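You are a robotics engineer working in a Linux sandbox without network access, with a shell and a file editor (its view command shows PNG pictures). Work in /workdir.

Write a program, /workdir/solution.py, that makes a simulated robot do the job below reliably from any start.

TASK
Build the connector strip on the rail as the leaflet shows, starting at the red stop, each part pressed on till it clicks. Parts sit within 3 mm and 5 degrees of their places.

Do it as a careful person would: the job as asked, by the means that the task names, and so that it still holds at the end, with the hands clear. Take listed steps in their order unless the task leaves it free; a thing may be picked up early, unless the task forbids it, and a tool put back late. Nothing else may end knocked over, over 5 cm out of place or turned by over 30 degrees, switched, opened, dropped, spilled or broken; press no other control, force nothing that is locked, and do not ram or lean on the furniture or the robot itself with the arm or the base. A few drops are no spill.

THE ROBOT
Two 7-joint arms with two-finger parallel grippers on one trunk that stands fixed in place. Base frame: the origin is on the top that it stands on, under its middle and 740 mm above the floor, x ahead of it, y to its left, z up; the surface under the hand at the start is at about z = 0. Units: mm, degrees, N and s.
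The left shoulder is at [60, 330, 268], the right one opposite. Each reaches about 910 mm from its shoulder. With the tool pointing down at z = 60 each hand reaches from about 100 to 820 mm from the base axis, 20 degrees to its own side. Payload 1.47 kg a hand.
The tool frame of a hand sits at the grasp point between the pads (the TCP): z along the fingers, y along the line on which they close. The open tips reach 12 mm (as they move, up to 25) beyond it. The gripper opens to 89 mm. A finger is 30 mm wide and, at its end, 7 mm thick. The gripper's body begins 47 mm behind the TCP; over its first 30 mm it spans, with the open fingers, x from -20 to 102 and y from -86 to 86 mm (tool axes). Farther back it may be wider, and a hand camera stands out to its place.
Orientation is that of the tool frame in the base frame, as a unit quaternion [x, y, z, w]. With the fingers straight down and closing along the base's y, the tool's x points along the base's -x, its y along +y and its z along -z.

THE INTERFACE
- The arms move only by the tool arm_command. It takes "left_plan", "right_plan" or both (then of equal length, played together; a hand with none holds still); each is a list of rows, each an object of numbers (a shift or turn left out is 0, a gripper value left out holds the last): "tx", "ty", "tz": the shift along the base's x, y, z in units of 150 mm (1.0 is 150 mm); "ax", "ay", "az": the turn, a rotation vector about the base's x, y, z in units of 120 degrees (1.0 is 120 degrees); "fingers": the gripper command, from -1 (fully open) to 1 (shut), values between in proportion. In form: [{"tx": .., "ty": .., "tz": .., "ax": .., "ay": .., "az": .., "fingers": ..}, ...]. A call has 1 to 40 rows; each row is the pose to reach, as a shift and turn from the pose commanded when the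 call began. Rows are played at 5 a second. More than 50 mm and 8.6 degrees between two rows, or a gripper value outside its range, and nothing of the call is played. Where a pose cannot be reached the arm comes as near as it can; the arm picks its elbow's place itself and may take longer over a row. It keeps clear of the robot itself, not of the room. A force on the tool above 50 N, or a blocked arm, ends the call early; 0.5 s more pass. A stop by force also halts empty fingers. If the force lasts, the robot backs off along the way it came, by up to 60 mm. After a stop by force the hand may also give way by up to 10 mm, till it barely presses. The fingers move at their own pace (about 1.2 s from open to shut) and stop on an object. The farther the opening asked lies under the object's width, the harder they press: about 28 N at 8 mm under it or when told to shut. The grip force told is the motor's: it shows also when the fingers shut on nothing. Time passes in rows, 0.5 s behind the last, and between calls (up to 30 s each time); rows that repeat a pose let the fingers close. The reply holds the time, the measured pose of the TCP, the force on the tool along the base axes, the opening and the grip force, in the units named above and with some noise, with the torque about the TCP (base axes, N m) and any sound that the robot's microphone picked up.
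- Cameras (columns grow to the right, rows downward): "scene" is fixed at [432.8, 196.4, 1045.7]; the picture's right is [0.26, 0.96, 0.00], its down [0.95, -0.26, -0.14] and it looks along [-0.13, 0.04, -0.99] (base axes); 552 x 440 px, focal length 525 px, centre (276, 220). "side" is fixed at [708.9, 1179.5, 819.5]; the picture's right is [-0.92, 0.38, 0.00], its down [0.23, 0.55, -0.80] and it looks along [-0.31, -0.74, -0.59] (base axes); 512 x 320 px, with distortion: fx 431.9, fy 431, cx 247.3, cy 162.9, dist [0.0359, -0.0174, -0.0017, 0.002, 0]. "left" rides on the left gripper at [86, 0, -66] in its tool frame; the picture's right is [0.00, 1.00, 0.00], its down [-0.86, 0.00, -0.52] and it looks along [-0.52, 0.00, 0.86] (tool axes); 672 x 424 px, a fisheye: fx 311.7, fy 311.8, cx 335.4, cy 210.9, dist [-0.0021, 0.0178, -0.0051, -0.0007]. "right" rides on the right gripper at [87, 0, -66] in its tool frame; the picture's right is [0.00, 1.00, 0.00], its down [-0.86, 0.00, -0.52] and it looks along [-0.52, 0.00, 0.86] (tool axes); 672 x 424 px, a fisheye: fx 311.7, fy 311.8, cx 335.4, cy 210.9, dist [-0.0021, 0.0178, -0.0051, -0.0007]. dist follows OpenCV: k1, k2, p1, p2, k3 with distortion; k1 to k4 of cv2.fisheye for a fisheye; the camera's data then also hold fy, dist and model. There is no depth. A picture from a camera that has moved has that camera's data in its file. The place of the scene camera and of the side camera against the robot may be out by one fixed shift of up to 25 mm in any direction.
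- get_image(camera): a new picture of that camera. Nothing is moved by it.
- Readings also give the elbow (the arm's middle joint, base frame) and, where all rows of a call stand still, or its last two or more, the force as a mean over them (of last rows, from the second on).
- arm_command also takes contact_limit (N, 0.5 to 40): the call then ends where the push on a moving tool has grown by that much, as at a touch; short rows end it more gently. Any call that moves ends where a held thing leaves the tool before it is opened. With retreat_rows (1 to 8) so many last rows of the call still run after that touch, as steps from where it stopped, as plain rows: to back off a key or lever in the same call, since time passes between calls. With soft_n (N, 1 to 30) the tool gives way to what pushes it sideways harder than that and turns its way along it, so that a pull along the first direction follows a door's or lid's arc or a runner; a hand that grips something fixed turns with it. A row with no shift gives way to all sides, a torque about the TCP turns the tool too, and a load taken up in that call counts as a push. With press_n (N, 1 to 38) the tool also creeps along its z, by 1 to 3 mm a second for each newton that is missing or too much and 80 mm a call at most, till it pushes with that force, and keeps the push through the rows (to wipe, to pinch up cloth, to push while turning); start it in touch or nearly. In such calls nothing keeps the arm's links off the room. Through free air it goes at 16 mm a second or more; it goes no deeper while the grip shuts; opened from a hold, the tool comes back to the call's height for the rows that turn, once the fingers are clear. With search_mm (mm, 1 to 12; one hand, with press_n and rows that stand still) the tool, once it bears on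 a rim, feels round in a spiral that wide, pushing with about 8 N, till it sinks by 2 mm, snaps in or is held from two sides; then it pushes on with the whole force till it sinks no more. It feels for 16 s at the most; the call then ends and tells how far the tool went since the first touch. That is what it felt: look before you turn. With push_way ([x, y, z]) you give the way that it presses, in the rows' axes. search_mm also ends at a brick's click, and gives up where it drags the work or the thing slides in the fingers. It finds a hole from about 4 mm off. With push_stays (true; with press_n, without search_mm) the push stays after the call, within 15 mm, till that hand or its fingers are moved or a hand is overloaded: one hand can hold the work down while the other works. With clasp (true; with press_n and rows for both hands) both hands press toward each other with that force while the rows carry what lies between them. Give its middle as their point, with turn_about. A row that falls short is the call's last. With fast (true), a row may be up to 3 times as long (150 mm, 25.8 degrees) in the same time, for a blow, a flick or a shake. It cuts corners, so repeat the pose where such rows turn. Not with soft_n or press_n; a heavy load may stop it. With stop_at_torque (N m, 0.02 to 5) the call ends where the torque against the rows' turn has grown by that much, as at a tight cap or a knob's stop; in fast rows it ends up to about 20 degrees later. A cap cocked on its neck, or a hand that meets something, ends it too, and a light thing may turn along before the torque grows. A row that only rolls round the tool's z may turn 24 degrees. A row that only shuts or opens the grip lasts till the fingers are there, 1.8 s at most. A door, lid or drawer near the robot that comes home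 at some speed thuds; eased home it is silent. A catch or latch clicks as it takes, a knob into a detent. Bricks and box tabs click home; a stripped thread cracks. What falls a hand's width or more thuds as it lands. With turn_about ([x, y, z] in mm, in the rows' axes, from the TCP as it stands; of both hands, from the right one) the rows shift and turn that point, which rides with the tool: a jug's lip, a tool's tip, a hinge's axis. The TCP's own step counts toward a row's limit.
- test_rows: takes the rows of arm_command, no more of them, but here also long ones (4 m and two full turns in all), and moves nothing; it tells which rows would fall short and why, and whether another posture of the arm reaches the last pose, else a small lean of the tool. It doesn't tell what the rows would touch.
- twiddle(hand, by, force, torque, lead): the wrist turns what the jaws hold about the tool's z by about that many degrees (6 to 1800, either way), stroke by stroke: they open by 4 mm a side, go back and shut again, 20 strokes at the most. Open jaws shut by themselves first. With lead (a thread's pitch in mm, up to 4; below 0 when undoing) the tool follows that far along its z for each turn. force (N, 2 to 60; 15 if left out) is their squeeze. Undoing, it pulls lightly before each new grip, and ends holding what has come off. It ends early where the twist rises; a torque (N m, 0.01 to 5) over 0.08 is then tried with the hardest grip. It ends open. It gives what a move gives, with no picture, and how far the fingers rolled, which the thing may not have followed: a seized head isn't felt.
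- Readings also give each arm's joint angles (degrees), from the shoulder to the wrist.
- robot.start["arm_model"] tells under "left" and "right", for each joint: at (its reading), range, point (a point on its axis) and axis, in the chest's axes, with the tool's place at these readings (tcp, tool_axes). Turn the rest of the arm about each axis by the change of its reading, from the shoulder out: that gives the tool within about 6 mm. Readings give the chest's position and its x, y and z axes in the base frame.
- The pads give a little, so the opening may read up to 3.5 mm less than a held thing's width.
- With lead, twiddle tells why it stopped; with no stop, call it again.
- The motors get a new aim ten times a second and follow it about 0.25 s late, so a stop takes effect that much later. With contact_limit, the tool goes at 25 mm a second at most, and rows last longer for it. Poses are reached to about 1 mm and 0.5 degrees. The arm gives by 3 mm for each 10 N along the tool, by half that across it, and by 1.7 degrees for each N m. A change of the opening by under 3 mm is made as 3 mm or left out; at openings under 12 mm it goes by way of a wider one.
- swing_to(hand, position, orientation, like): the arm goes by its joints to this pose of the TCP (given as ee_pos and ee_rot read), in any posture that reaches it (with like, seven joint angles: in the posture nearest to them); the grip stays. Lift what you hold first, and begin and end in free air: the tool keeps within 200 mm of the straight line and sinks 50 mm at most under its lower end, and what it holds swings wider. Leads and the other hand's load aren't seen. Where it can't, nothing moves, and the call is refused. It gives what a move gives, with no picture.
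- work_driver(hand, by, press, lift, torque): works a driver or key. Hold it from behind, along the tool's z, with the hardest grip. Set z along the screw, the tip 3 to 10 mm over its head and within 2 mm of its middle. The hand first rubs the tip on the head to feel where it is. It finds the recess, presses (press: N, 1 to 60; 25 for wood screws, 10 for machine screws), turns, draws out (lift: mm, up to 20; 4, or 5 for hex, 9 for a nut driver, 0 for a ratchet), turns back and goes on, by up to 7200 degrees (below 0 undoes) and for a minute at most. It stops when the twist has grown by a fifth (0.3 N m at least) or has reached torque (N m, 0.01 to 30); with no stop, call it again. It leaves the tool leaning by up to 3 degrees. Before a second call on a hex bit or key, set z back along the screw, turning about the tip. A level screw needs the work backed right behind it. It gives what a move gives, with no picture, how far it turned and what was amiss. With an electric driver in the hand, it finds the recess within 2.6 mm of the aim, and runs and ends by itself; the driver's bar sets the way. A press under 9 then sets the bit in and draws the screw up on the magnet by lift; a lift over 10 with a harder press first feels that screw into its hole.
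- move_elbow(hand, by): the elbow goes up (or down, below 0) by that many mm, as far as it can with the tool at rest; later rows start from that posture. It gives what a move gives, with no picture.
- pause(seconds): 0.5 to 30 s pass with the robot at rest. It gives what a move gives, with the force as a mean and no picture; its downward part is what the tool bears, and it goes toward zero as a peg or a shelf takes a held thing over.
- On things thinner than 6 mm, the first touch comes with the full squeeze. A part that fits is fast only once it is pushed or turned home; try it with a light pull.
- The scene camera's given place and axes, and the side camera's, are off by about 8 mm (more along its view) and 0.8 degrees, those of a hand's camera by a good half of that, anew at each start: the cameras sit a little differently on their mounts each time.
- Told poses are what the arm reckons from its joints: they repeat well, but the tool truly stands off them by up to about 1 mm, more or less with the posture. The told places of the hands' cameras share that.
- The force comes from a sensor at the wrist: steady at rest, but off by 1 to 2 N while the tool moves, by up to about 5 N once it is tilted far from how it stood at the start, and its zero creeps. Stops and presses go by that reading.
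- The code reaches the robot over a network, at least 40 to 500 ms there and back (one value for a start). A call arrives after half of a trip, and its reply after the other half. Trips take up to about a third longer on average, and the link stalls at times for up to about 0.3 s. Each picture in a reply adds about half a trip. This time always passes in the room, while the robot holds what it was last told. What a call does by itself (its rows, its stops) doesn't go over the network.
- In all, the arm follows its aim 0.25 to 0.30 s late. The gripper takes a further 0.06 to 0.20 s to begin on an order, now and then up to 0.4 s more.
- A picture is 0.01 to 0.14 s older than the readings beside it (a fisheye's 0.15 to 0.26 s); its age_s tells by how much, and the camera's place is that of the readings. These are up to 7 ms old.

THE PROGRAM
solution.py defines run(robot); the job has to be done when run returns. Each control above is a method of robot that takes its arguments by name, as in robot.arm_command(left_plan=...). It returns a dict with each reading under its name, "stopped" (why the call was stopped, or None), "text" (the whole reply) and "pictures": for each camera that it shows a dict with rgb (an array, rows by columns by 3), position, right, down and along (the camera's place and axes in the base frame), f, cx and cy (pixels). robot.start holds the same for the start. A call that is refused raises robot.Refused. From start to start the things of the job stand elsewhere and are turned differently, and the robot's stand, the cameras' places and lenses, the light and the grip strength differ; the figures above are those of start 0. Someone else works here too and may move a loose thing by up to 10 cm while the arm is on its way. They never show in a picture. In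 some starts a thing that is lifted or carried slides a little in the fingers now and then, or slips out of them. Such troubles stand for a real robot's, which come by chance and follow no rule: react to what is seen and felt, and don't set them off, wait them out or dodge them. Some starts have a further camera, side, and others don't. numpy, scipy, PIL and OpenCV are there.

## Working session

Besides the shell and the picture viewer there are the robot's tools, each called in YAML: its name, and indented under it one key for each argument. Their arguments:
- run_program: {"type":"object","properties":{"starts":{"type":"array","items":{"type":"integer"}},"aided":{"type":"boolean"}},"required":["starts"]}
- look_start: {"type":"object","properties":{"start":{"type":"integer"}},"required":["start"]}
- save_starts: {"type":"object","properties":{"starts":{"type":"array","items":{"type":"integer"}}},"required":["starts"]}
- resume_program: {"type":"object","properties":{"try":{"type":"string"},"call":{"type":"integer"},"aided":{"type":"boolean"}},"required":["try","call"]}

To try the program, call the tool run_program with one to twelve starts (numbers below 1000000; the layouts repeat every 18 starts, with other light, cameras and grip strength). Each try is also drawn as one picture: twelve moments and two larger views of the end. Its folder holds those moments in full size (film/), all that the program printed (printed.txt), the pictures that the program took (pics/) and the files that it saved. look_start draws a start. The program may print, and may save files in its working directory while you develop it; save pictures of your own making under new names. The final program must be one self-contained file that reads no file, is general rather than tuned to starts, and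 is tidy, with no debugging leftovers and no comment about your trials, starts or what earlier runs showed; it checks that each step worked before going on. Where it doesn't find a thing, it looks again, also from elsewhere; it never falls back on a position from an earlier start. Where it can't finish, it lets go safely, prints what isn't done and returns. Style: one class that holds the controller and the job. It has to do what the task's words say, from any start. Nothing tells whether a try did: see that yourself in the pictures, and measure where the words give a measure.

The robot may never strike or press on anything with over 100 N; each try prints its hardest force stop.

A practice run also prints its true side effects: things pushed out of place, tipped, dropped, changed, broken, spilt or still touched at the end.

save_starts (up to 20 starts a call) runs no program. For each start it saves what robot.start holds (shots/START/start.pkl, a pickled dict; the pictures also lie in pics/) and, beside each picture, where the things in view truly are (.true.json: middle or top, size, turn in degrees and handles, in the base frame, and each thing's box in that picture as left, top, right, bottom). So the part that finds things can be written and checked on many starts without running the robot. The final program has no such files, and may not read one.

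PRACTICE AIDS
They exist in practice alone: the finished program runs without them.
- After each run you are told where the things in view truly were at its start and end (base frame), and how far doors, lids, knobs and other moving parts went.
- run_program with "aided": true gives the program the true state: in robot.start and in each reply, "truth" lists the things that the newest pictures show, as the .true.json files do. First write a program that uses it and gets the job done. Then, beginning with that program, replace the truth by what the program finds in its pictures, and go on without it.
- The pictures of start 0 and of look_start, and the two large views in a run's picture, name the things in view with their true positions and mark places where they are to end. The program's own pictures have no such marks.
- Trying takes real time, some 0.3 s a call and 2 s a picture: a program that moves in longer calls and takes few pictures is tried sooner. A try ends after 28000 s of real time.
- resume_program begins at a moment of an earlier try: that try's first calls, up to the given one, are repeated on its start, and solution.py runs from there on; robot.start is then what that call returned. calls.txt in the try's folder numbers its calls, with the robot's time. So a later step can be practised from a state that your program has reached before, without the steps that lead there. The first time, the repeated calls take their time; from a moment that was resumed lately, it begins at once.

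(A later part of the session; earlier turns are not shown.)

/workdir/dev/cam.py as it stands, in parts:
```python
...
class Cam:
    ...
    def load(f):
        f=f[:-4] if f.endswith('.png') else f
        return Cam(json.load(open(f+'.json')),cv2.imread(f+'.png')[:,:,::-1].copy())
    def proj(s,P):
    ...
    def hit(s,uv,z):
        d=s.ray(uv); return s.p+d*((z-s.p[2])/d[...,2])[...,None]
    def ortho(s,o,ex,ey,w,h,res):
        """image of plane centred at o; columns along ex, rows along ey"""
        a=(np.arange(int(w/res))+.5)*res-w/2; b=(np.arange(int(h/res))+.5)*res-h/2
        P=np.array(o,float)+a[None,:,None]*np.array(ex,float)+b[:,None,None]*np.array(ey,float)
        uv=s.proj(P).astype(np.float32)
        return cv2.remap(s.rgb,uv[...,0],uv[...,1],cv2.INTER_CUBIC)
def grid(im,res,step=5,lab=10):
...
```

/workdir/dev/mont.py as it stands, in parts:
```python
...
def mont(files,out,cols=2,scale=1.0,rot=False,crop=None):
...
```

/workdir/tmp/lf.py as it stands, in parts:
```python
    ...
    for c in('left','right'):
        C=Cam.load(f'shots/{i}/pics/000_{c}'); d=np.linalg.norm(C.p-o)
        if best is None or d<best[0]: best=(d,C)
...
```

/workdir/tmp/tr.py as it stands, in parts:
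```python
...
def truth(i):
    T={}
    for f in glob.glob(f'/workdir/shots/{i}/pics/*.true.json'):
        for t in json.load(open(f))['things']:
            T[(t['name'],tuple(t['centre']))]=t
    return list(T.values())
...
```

View /workdir/tmp/a.png

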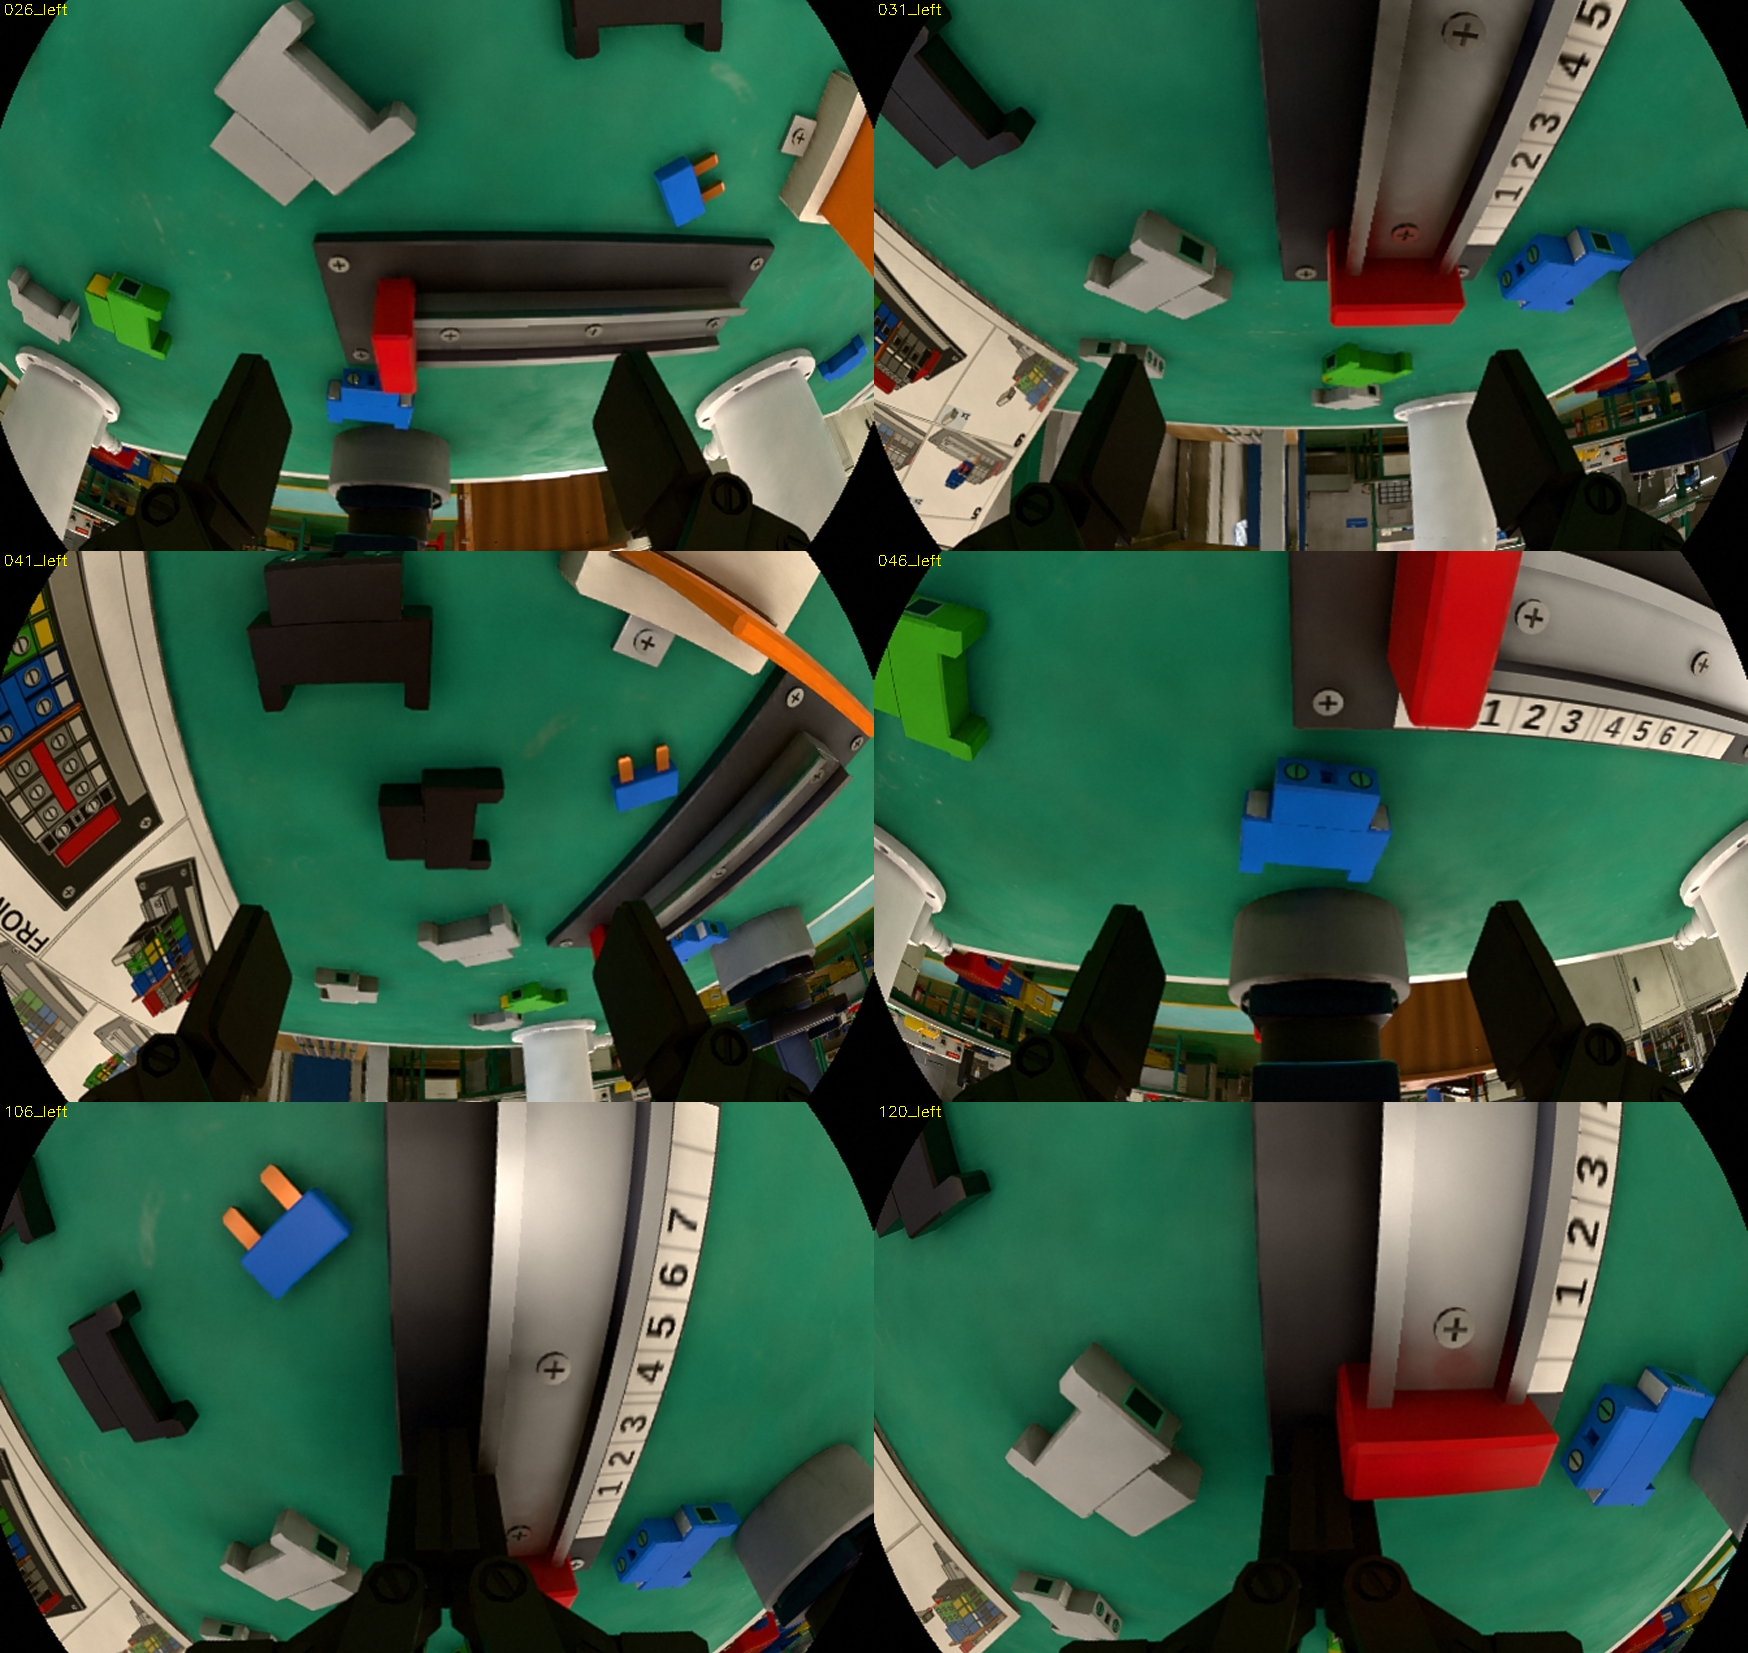

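View /workdir/tmp/b.png

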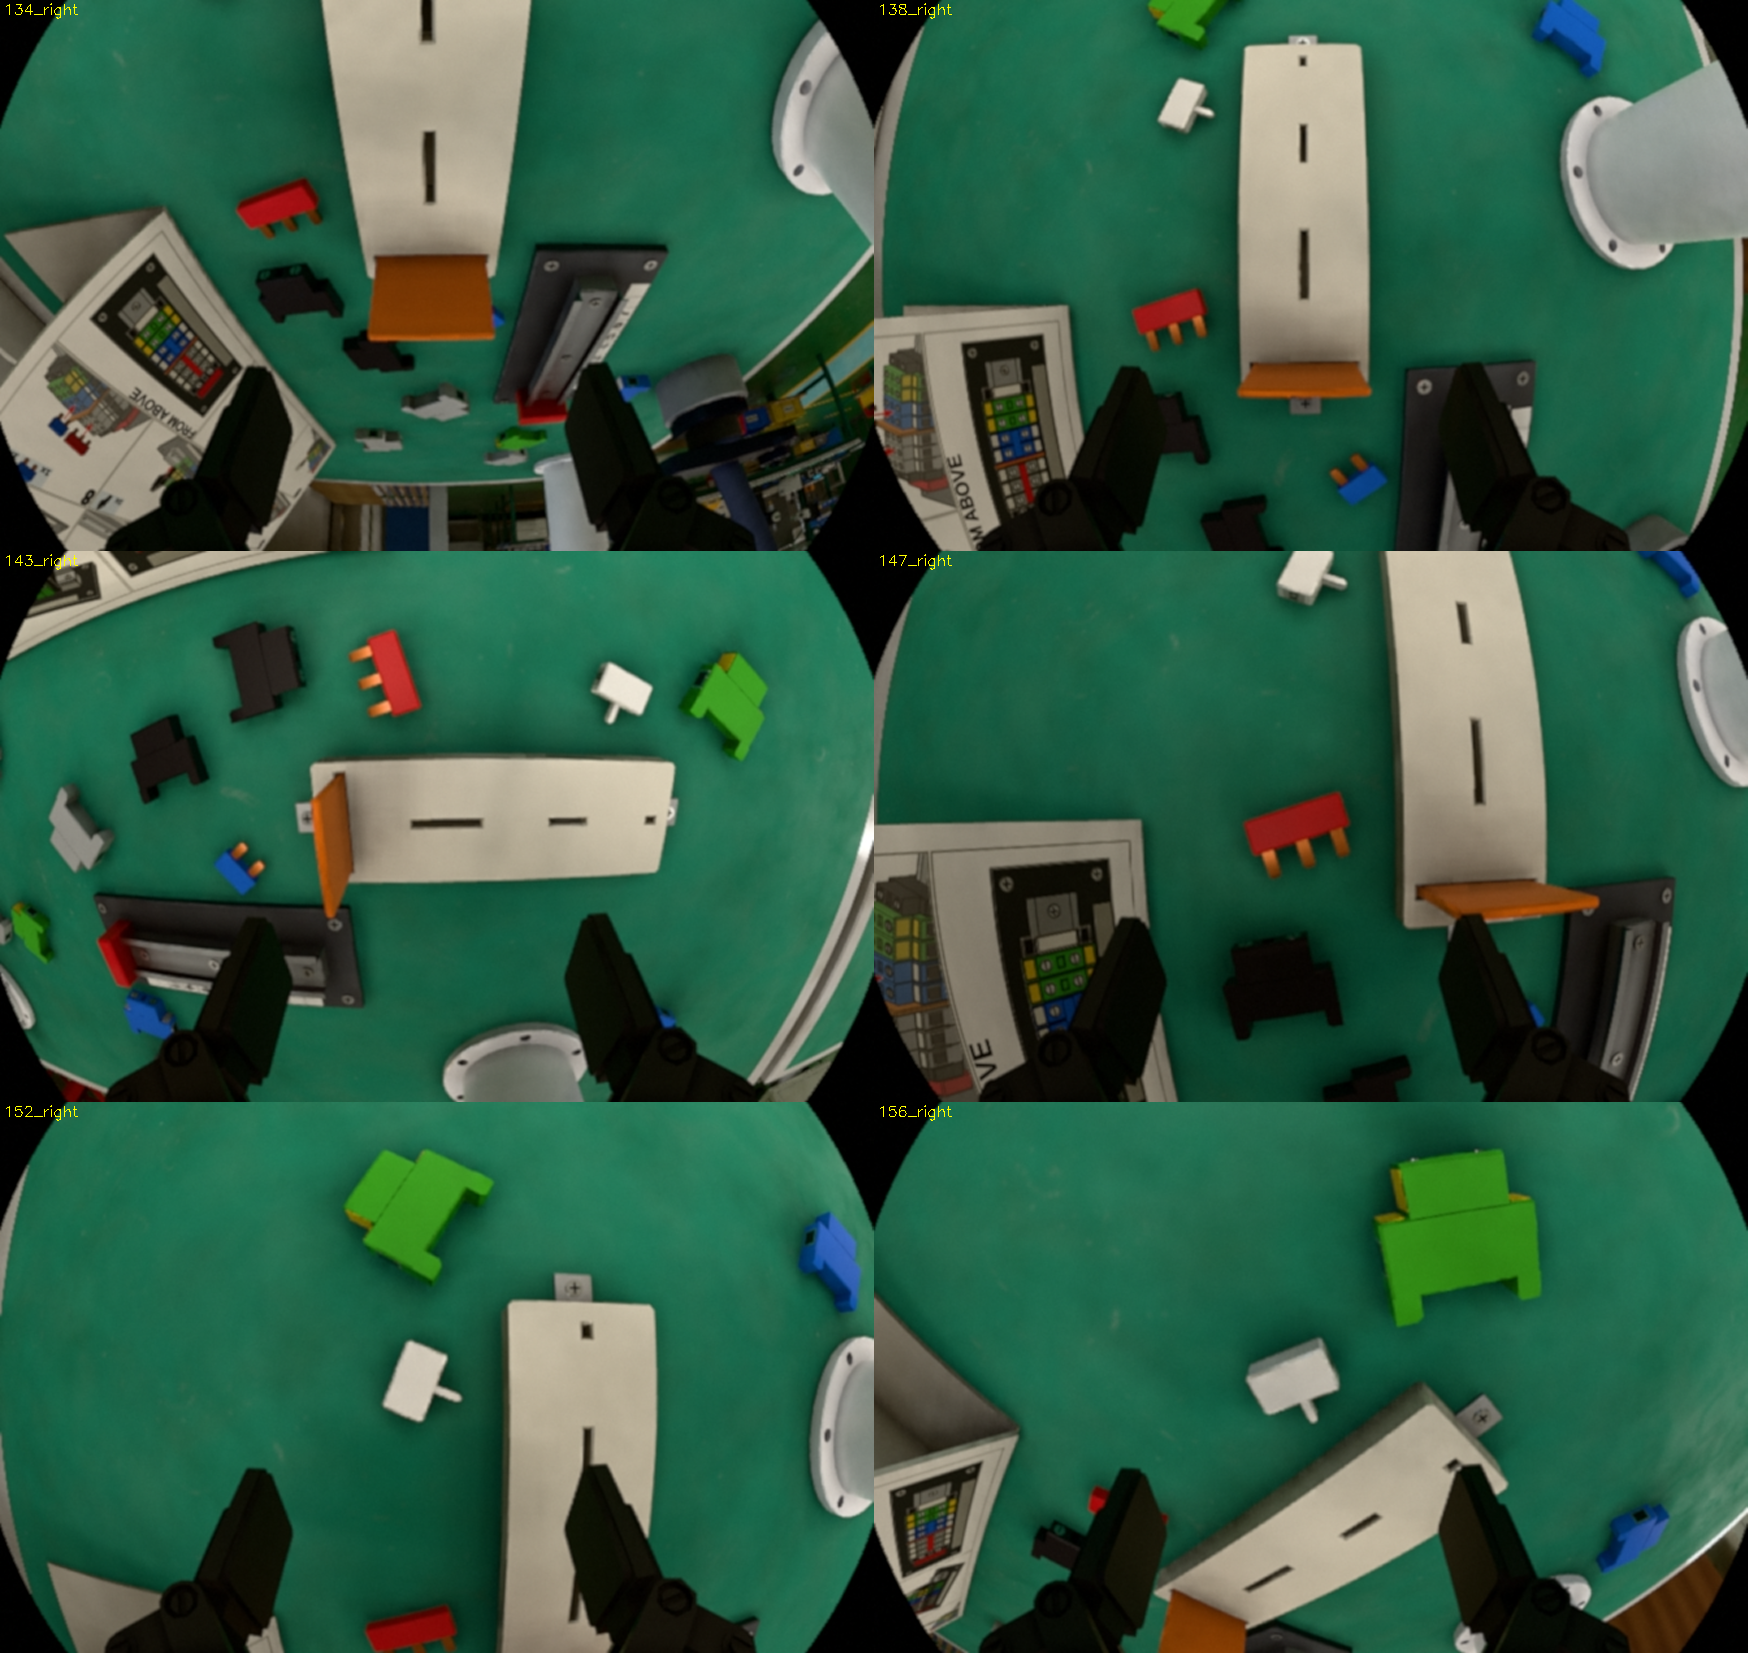

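```bash
cd /workdir; cat > tmp/ba0.py <<'E'
import sys,pickle; sys.path[:0]=['dev','tmp']
from cam import *; from mont import *
from scipy.optimize import least_squares
from scipy.spatial.transform import Rotation as Rot
import copy
np.set_printoptions(precision=2,suppress=True,linewidth=150)
fs=['runs/006_start1/pics/%03d_left'%i for i in(7,12,17,21,26)]+['runs/003_start1/pics/%03d_left'%i for i in(15,17,19,29)]
C=[Cam.load(f) for f in fs]
def corr(c,x):
    d=copy.copy(c); d.p=c.p+c.R@x[:3]; d.R=c.R@Rot.from_rotvec(x[3:6]/100).as_matrix(); return d
def blob(c,P,win=20):
    im=c.ortho(P,[1,0,0],[0,1,0],win,win,.2).astype(np.float32).mean(2)
    t=np.zeros((61,61),np.float32); yy,xx=np.mgrid[-30:31,-30:31]*.2; r=np.hypot(xx,yy); t[(r<3.5)]=1; t-=t.mean()
    m=cv2.matchTemplate(im,t,cv2.TM_CCOEFF_NORMED); i,j=np.unravel_index(m.argmax(),m.shape)
    if m.max()<.6 or min(i,j)==0 or max(i,j)==m.shape[0]-1: return None
    sp=lambda a,b,c:.5*(a-c)/(a-2*b+c)
    return c.proj(np.array(P)+[(j+sp(*m[i,j-1:j+2])+30.5)*.2-win/2,(i+sp(*m[i-1:i+2,j])+30.5)*.2-win/2,0])
if __name__=='__main__':
    c=C[5]; P=c.hit(np.array([[265,189],[597,181],[262,296],[601,292]])/1.4,5); print(P)
    x=np.zeros(6)
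    for it in range(3):
        obs=[(i,j,blob(corr(c,x),p,26 if it==0 else 18)) for i,c in enumerate(C) for j,p in enumerate(P)]; obs=[o for o in obs if o[2] is not None]
        def f(v): 
            return np.concatenate([corr(C[i],v).proj(v[6:].reshape(4,3)[j])-u for i,j,u in obs])
        r=least_squares(f,np.r_[x,P.ravel()],loss='soft_l1'); x=r.x[:6];P=r.x[6:].reshape(4,3)
        print(len(obs),x,np.sqrt(np.mean(r.fun**2)));
    print(P, np.linalg.norm(P[0]-P[1]),np.linalg.norm(P[0]-P[2]),P.mean(0))
    for i in range(len(C)): print(i,np.array([r.fun[2*k:2*k+2] for k,o in enumerate(obs) if o[0]==i]).ravel())
    np.save('tmp/x1left.npy',x)
    o=P.mean(0); c=corr(C[6],x)
    ims=[grid(c.ortho([o[0],o[1],z],[0,-1,0],[-1,0,0],220,90,.125),.125)[:,:,::-1] for z in(4,18)]
    mont(ims,'tmp/a.png',1)
E
python3 tmp/ba0.py
```

```text
[[ 155.74 -206.58    5.  ]
 [ 154.33    3.56    5.  ]
 [ 224.61 -206.14    5.  ]
 [ 222.65    4.13    5.  ]]
1 [-0.18 -0.03  0.02  0.1  -0.43  0.22] 4.425787456117268e-07
1 [-0.18 -0.03  0.02  0.1  -0.42  0.22] 4.1120264872794055e-06
1 [-0.18 -0.03  0.02  0.1  -0.42  0.22] 5.76504244314745e-06
[[ 155.74 -206.58    5.  ]
 [ 154.33    3.56    5.  ]
 [ 224.79 -206.16    5.03]
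 [ 222.65    4.13    5.  ]] 210.13662242205996 69.05088901430146 [ 189.38 -101.26    5.01]
0 []
1 []
2 []
3 []
4 []
5 []
6 []
7 [ 0. -0.]
8 []
```

View /workdir/tmp/a.png

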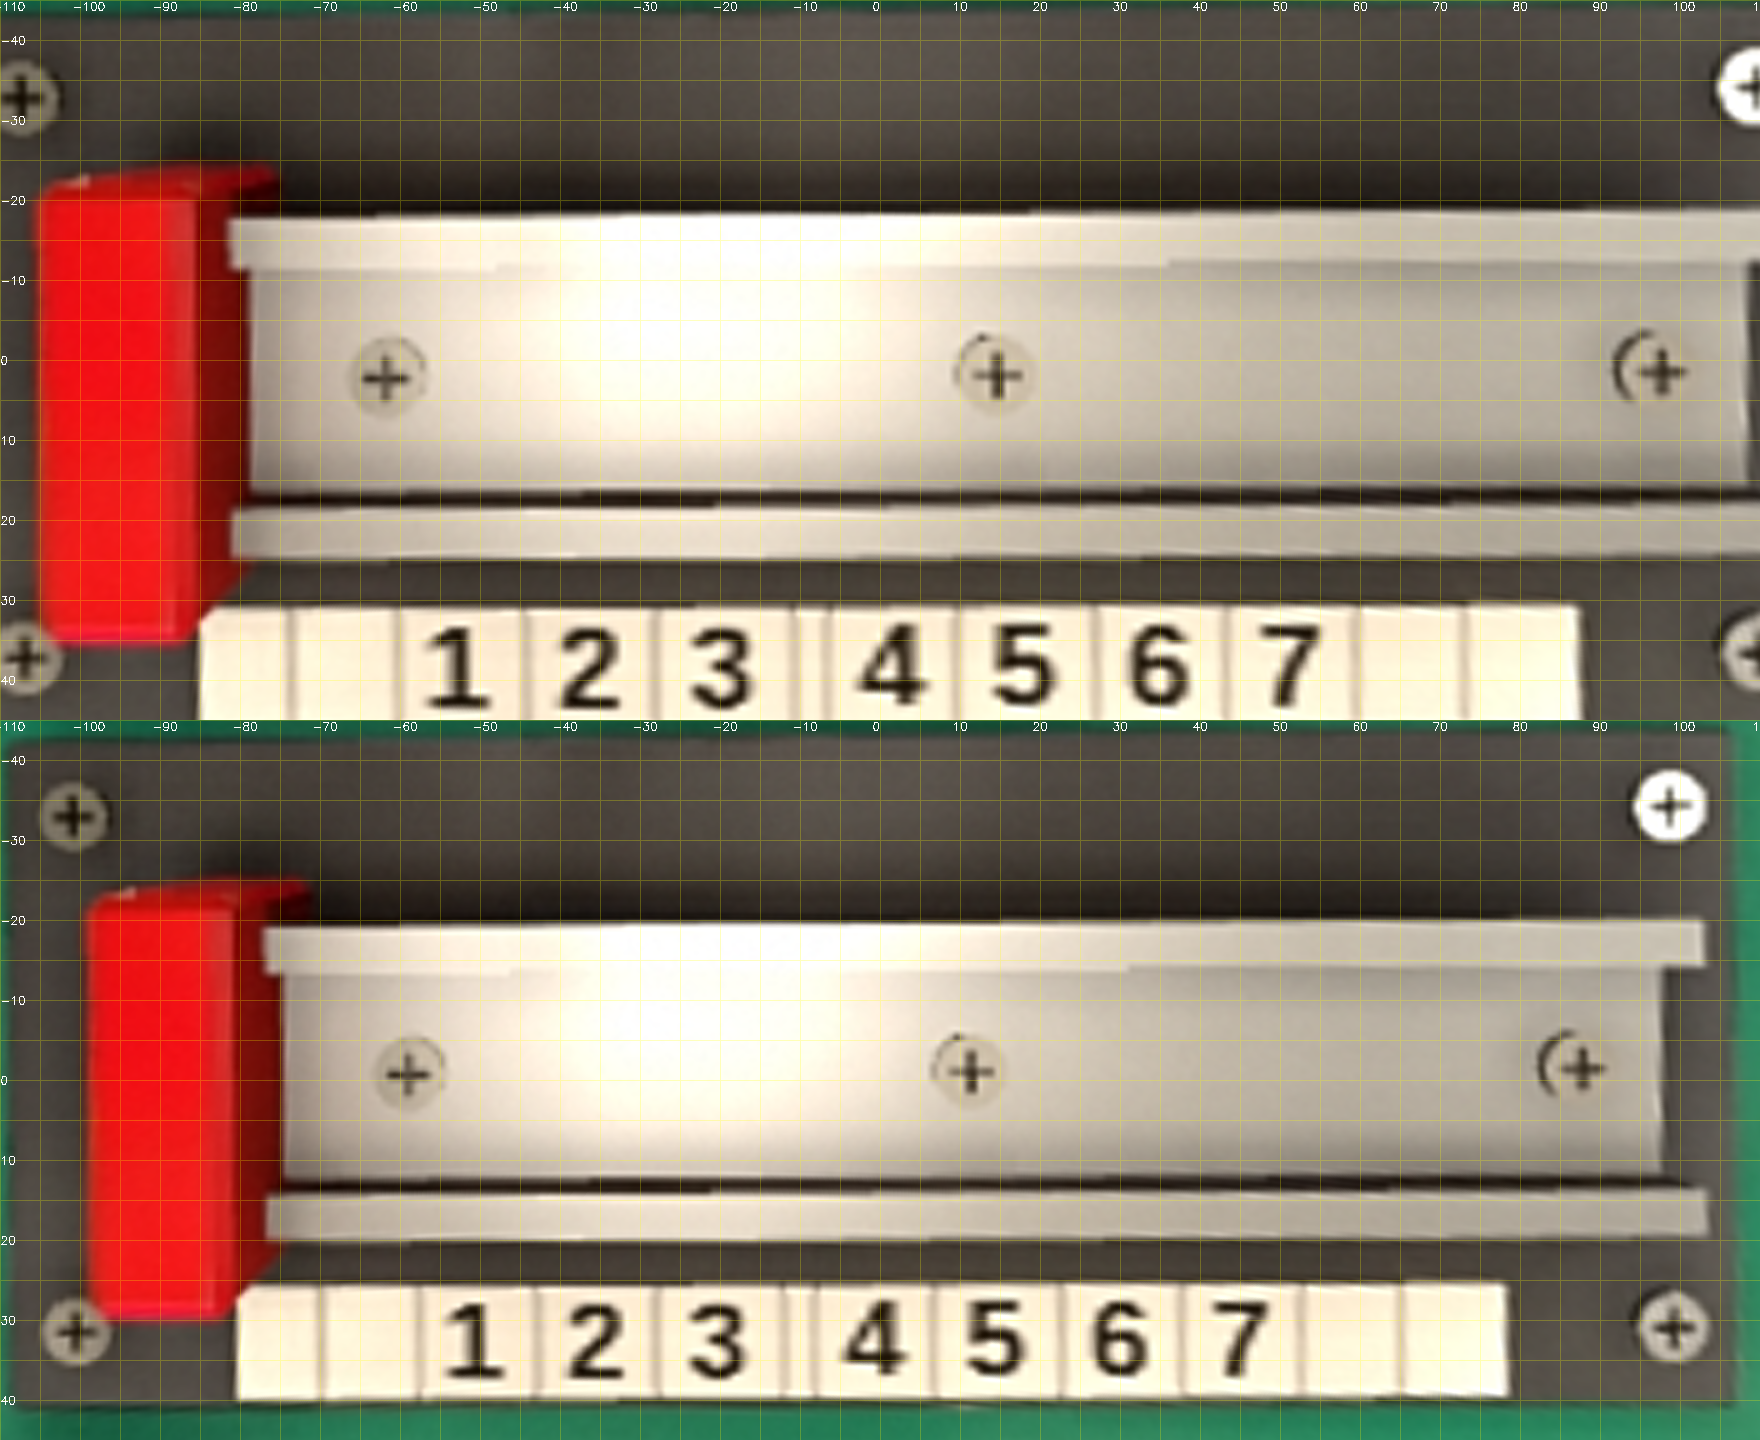

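```bash
cd /workdir; sed -i 's/t\[(r<3.5)\]=1;/t[(r<4.5)]=1; t[((abs(xx)<.5)|(abs(yy)<.5))\&(r<2.8)]=0.2; t=cv2.GaussianBlur(t,(0,0),2);/; s/26 if it==0 else 18/32 if it==0 else 20/' tmp/ba0.py; sed -i 's/for z in(4,18)/for z in(P[:,2].mean()-1,19)/' tmp/ba0.py;  python3 tmp/ba0.py
```

```text
[[ 155.74 -206.58    5.  ]
 [ 154.33    3.56    5.  ]
 [ 224.61 -206.14    5.  ]
 [ 222.65    4.13    5.  ]]
33 [-2.34  1.46  8.49 -0.2   0.74  0.43] 0.21654362222972467
33 [-2.32  1.42  8.51 -0.22  0.74  0.45] 0.21709858638309906
33 [-2.33  1.42  8.52 -0.22  0.74  0.44] 0.21692574104843432
[[ 160.02 -200.82    8.04]
 [ 159.32   -0.34    8.56]
 [ 225.17 -200.52    8.1 ]
 [ 224.37   -0.07    8.4 ]] 200.48250979915937 65.15806058075943 [ 192.22 -100.43    8.28]
0 [-0.21  0.17 -0.05  0.19 -0.16  0.32 -0.03  0.18]
1 [-0.36 -0.16 -0.16  0.03 -0.39 -0.18 -0.   -0.09]
2 [0.1  0.22 0.14 0.34 0.15 0.06 0.17 0.24]
3 [ 0.11  0.13 -0.04 -0.02 -0.01  0.26]
4 [-0.03  0.03 -0.12 -0.11 -0.33 -0.01]
5 [ 0.34 -0.34  0.22 -0.12  0.41 -0.36  0.26 -0.29]
6 [-0.28 -0.14 -0.29 -0.05 -0.22 -0.23 -0.68  0.04]
7 [ 0.14 -0.24  0.17 -0.1   0.19  0.03  0.42  0.08]
8 [ 0.15  0.11  0.2   0.01  0.13 -0.05]
```

```bash
cd /workdir; cat > tmp/m1.py <<'E'
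from ba0 import *
x=np.load('tmp/x1left.npy')
L=lambda r,i:corr(Cam.load('runs/%s_start1/pics/%03d_left'%(r,i)),x)
o=np.array([192.22,-100.43,0]); ex=np.array([0.0037,-1,0]); ey=np.array([1,.0037,0]); ez=np.array([0,0,1.])
c=L('003',17)
ims=[grid(c.ortho(o+ez*z,ex,-ey,230,96,.135),.135)[:,:,::-1] for z in(6.3,)]
ims.append(grid(c.ortho(o+ez*19,ex,-ey,230,56,.135),.135)[:,:,::-1])
c=L('006',26)
ims.append(grid(c.ortho(o+ey*18+ez*20,ex,-ez,230,50,.135),.135)[:,:,::-1])
cv2.imwrite('tmp/a.png',np.vstack(ims))
E
python3 tmp/m1.py
```

```text
(no output)
```

View /workdir/tmp/a.png

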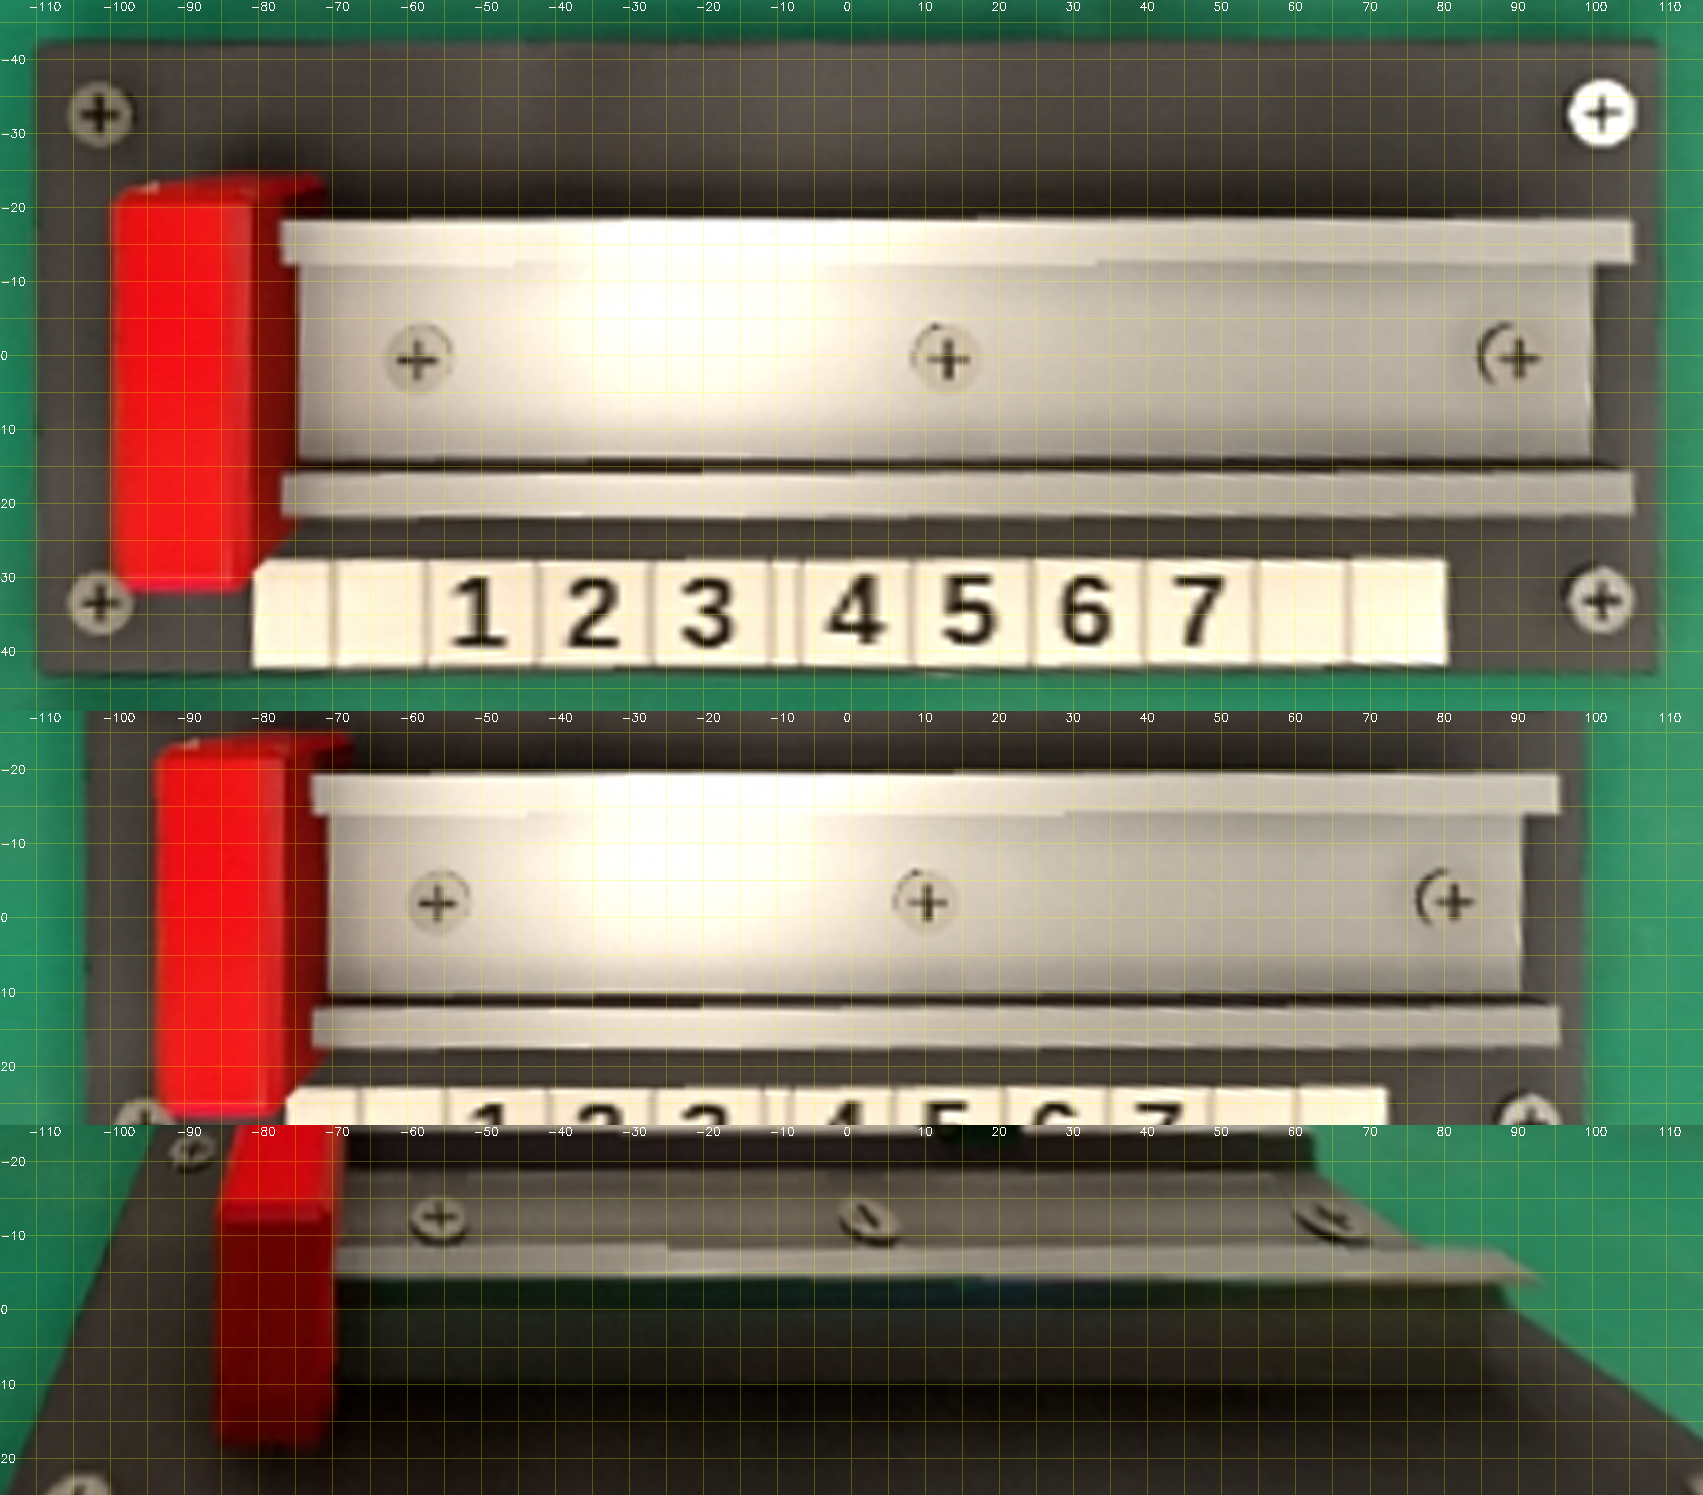

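```bash
cd /workdir; cat > tmp/m2.py <<'E'
from ba0 import *
x=np.load('tmp/x1left.npy')
L=lambda r,i:corr(Cam.load('runs/%s_start1/pics/%03d_left'%(r,i)),x)
def Rr(i): return Cam.load('runs/006_start1/pics/%03d_right'%i)
def v(c,p,z,a,w=70,res=.125):
    a=np.radians(a); ex=np.array([np.cos(a),np.sin(a),0]); ey=np.array([np.sin(a),-np.cos(a),0])
    return grid(c.ortho([*p,z],ex,ey,w,w,res),res,step=5)[:,:,::-1].copy()
ims=[v(L('003',22),(362,132),15,-177+90),v(L('003',26),(187,138),15,61+90),
 np.clip(v(L('006',36),(335,-99),12,13+90)*1.6,0,255).astype('uint8'),v(L('003',29),(263,-142),8,-142,35,.0625),v(Rr(147),(369,-238),8,17),v(Rr(152),(360,-365),11,158+90)]
mont(ims,'tmp/a.png',3)
E
python3 tmp/m2.py
```

```text
(no output)
```

View /workdir/tmp/a.png

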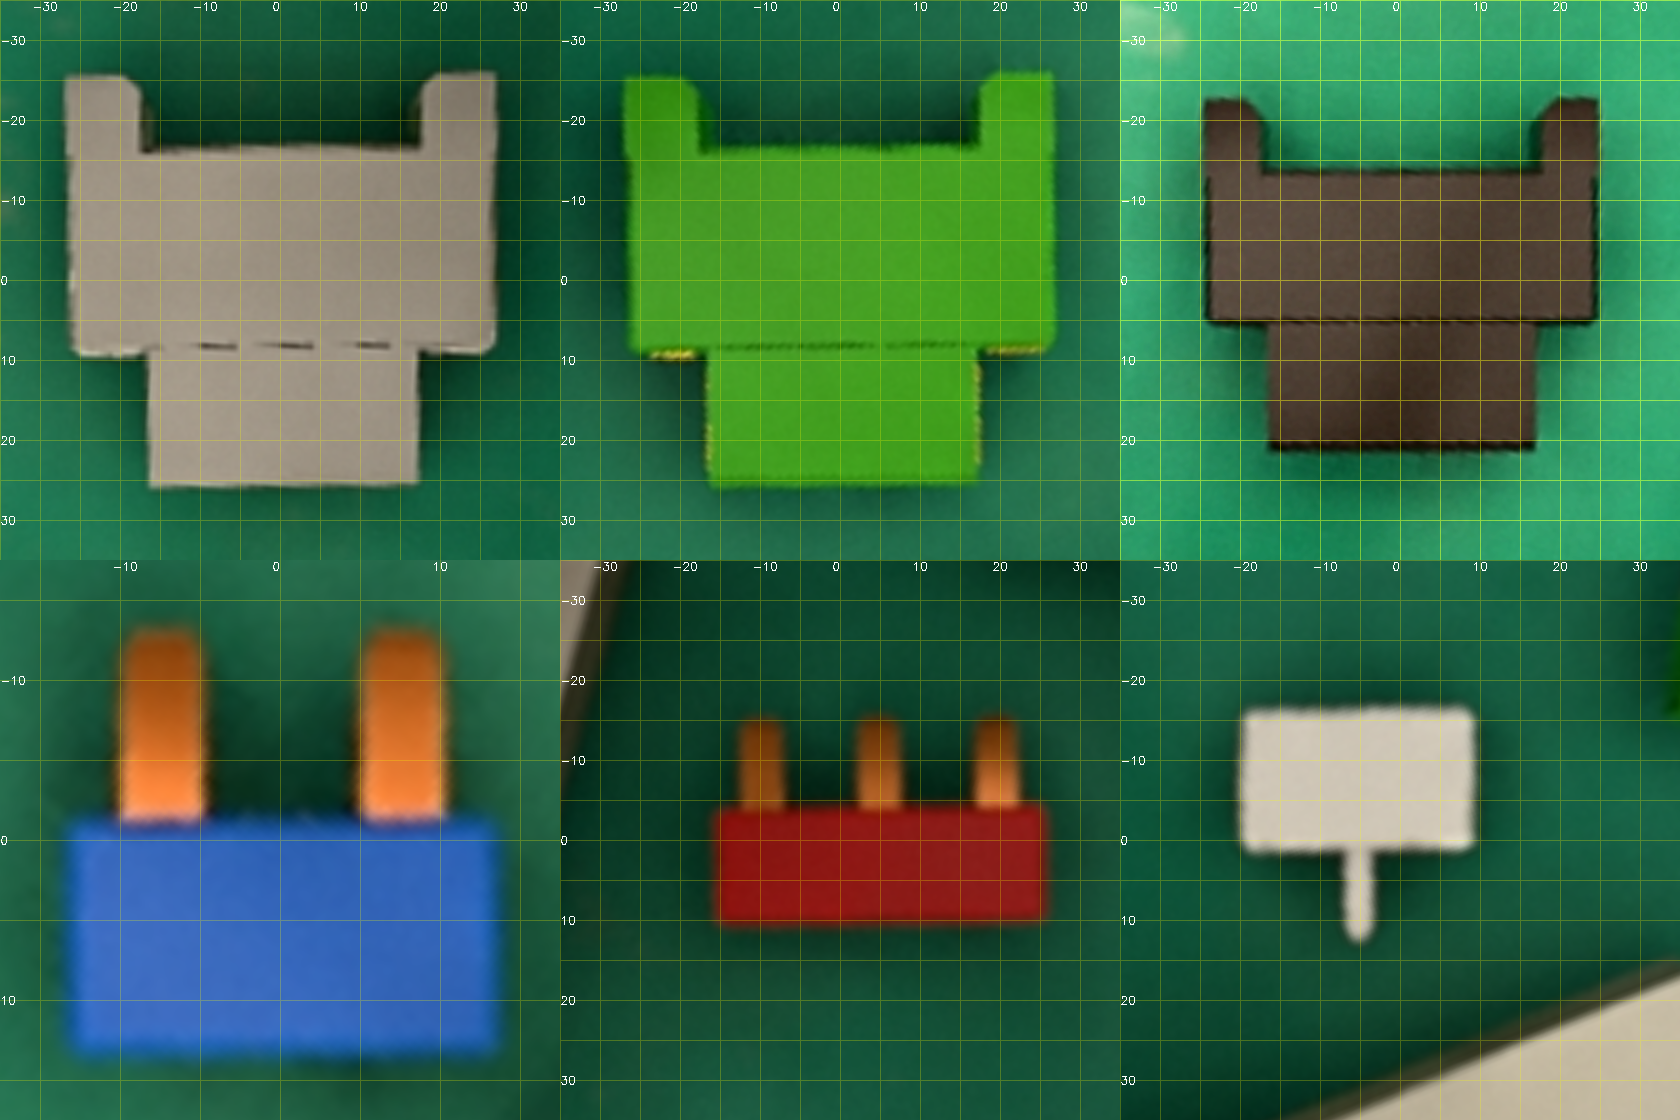

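```bash
cd /workdir; cat > tmp/room.py <<'E'
import sys; sys.path[:0]=['dev','tmp']
from cam import *; from mont import *; from tr import truth
ims=[]
for i in (0,1,5,10,12,15,16,6):
    t=[t for t in truth(i) if t['name']=='partition plate'][0]
    a=np.radians(t['yaw']); ex=np.array([np.cos(a),np.sin(a),0]); ey=np.array([-np.sin(a),np.cos(a),0])
    o=np.array([*t['centre'][:2],0])-ex*114-ey*101
    res=2; W,H=1700,1000
    oc=o+ey*100
    im=Cam.load(f'shots/{i}/pics/000_scene').ortho(oc,ex,-ey,W,H,res)
    for c in('left','right'):
        C=Cam.load(f'shots/{i}/pics/000_{c}'); m=C.ortho(oc,ex,-ey,W,H,res); k=(im.sum(2)==0); im[k]=m[k]
    im=np.ascontiguousarray(im[:,:,::-1])
    px=lambda p:(int(((np.array([*p[:2],0])-oc)@ex+W/2)/res),int((-(np.array([*p[:2],0])-oc)@ey+H/2)/res))
    for p in((60,330),(60,-330),(0,0)): cv2.circle(im,px(p),30,(0,0,255),2)
    for x in range(-800,801,100): cv2.putText(im,str(x),px(o+ex*x-ey*380),0,.35,(0,255,255),1); cv2.line(im,px(o+ex*x-ey*400),px(o+ex*x+ey*600),(0,200,200),1) if x%200==0 else 0
    for y in range(-300,601,100): cv2.putText(im,str(y),px(o-ex*840+ey*y),0,.35,(0,255,255),1); cv2.line(im,px(o-ex*850+ey*y),px(o+ex*850+ey*y),(0,200,200),1) if y%200==0 else 0
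    ims.append(im)
mont(ims,'tmp/a.png',2)
for i in range(18):
    T=truth(i); t=[t for t in T if t['name']=='partition plate'][0]; l=[t for t in T if t['name']=='leaflet'][0]
    a=np.radians(t['yaw']); ex=np.array([np.cos(a),np.sin(a)]); ey=np.array([-np.sin(a),np.cos(a)]); o=np.array(t['centre'][:2])-ex*114-ey*101
    f=lambda p:(np.array([(p-o)@ex,(p-o)@ey])).round().astype(int).tolist()
    P=np.array([f(np.array(t['centre'][:2])) for t in T if t['name']!='leaflet'])
    print(i,o.round(),t['yaw'],'leaf',f(np.array(l['centre'][:2])),l['yaw']-t['yaw'],'L',f(np.array([60,330])),'R',f(np.array([60,-330])),'parts',P.min(0),P.max(0))
E
python3 tmp/room.py
```

```text
0 [276. 217.] -135.0 leaf [-102, 325] 1.0 L [73, -233] R [540, 234] parts [-356 -128] [405 179]
1 [ 192. -101.] -90.0 leaf [-67, 340] 2.0 L [-431, -132] R [229, -132] parts [-332 -100] [345 188]
2 [276. 217.] -135.0 leaf [-63, 359] -5.0 L [73, -233] R [540, 234] parts [-317 -140] [383 305]
3 [276. 217.] -135.0 leaf [17, 344] 1.0 L [73, -233] R [540, 234] parts [-334 -119] [348 221]
4 [276. 217.] -135.0 leaf [23, 375] -13.0 L [73, -233] R [540, 234] parts [-373 -103] [306 256]
5 [192. 199.] -90.0 leaf [67, 353] 5.0 L [-131, -132] R [529, -132] parts [-307 -181] [394 184]
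6 [ 192. -101.] -90.0 leaf [-72, 358] -10.0 L [-431, -132] R [229, -132] parts [-303 -109] [369 233]
7 [276. 217.] -135.0 leaf [-32, 359] -7.0 L [73, -233] R [540, 234] parts [-276 -106] [316 195]
8 [192. 199.] -90.0 leaf [-104, 347] 4.0 L [-131, -132] R [529, -132] parts [-388 -123] [323 206]
9 [276. 217.] -135.0 leaf [-6, 365] -2.0 L [73, -233] R [540, 234] parts [-293 -159] [335 209]
10 [206. 146.] -135.0 leaf [-47, 363] 10.0 L [-27, -233] R [440, 233] parts [-324 -151] [240 179]
11 [ 192. -101.] -90.0 leaf [-99, 362] 7.0 L [-431, -132] R [229, -132] parts [-283 -190] [347 193]
12 [192. 199.] -90.0 leaf [51, 371] 11.0 L [-131, -132] R [529, -132] parts [-320 -160] [393 206]
13 [192. 199.] -90.0 leaf [82, 343] 3.0 L [-131, -132] R [529, -132] parts [-298  -50] [417 291]
14 [ 192. -101.] -90.0 leaf [31, 366] -8.0 L [-431, -132] R [229, -132] parts [-356 -171] [335 216]
15 [276. 217.] -135.0 leaf [-78, 361] 10.0 L [73, -233] R [540, 234] parts [-361  -55] [341 226]
16 [276. 217.] -135.0 leaf [-56, 358] -1.0 L [73, -233] R [540, 234] parts [-330 -143] [352 202]
17 [192. 199.] -90.0 leaf [108, 357] 9.0 L [-131, -132] R [529, -132] parts [-340 -152] [325 190]
```

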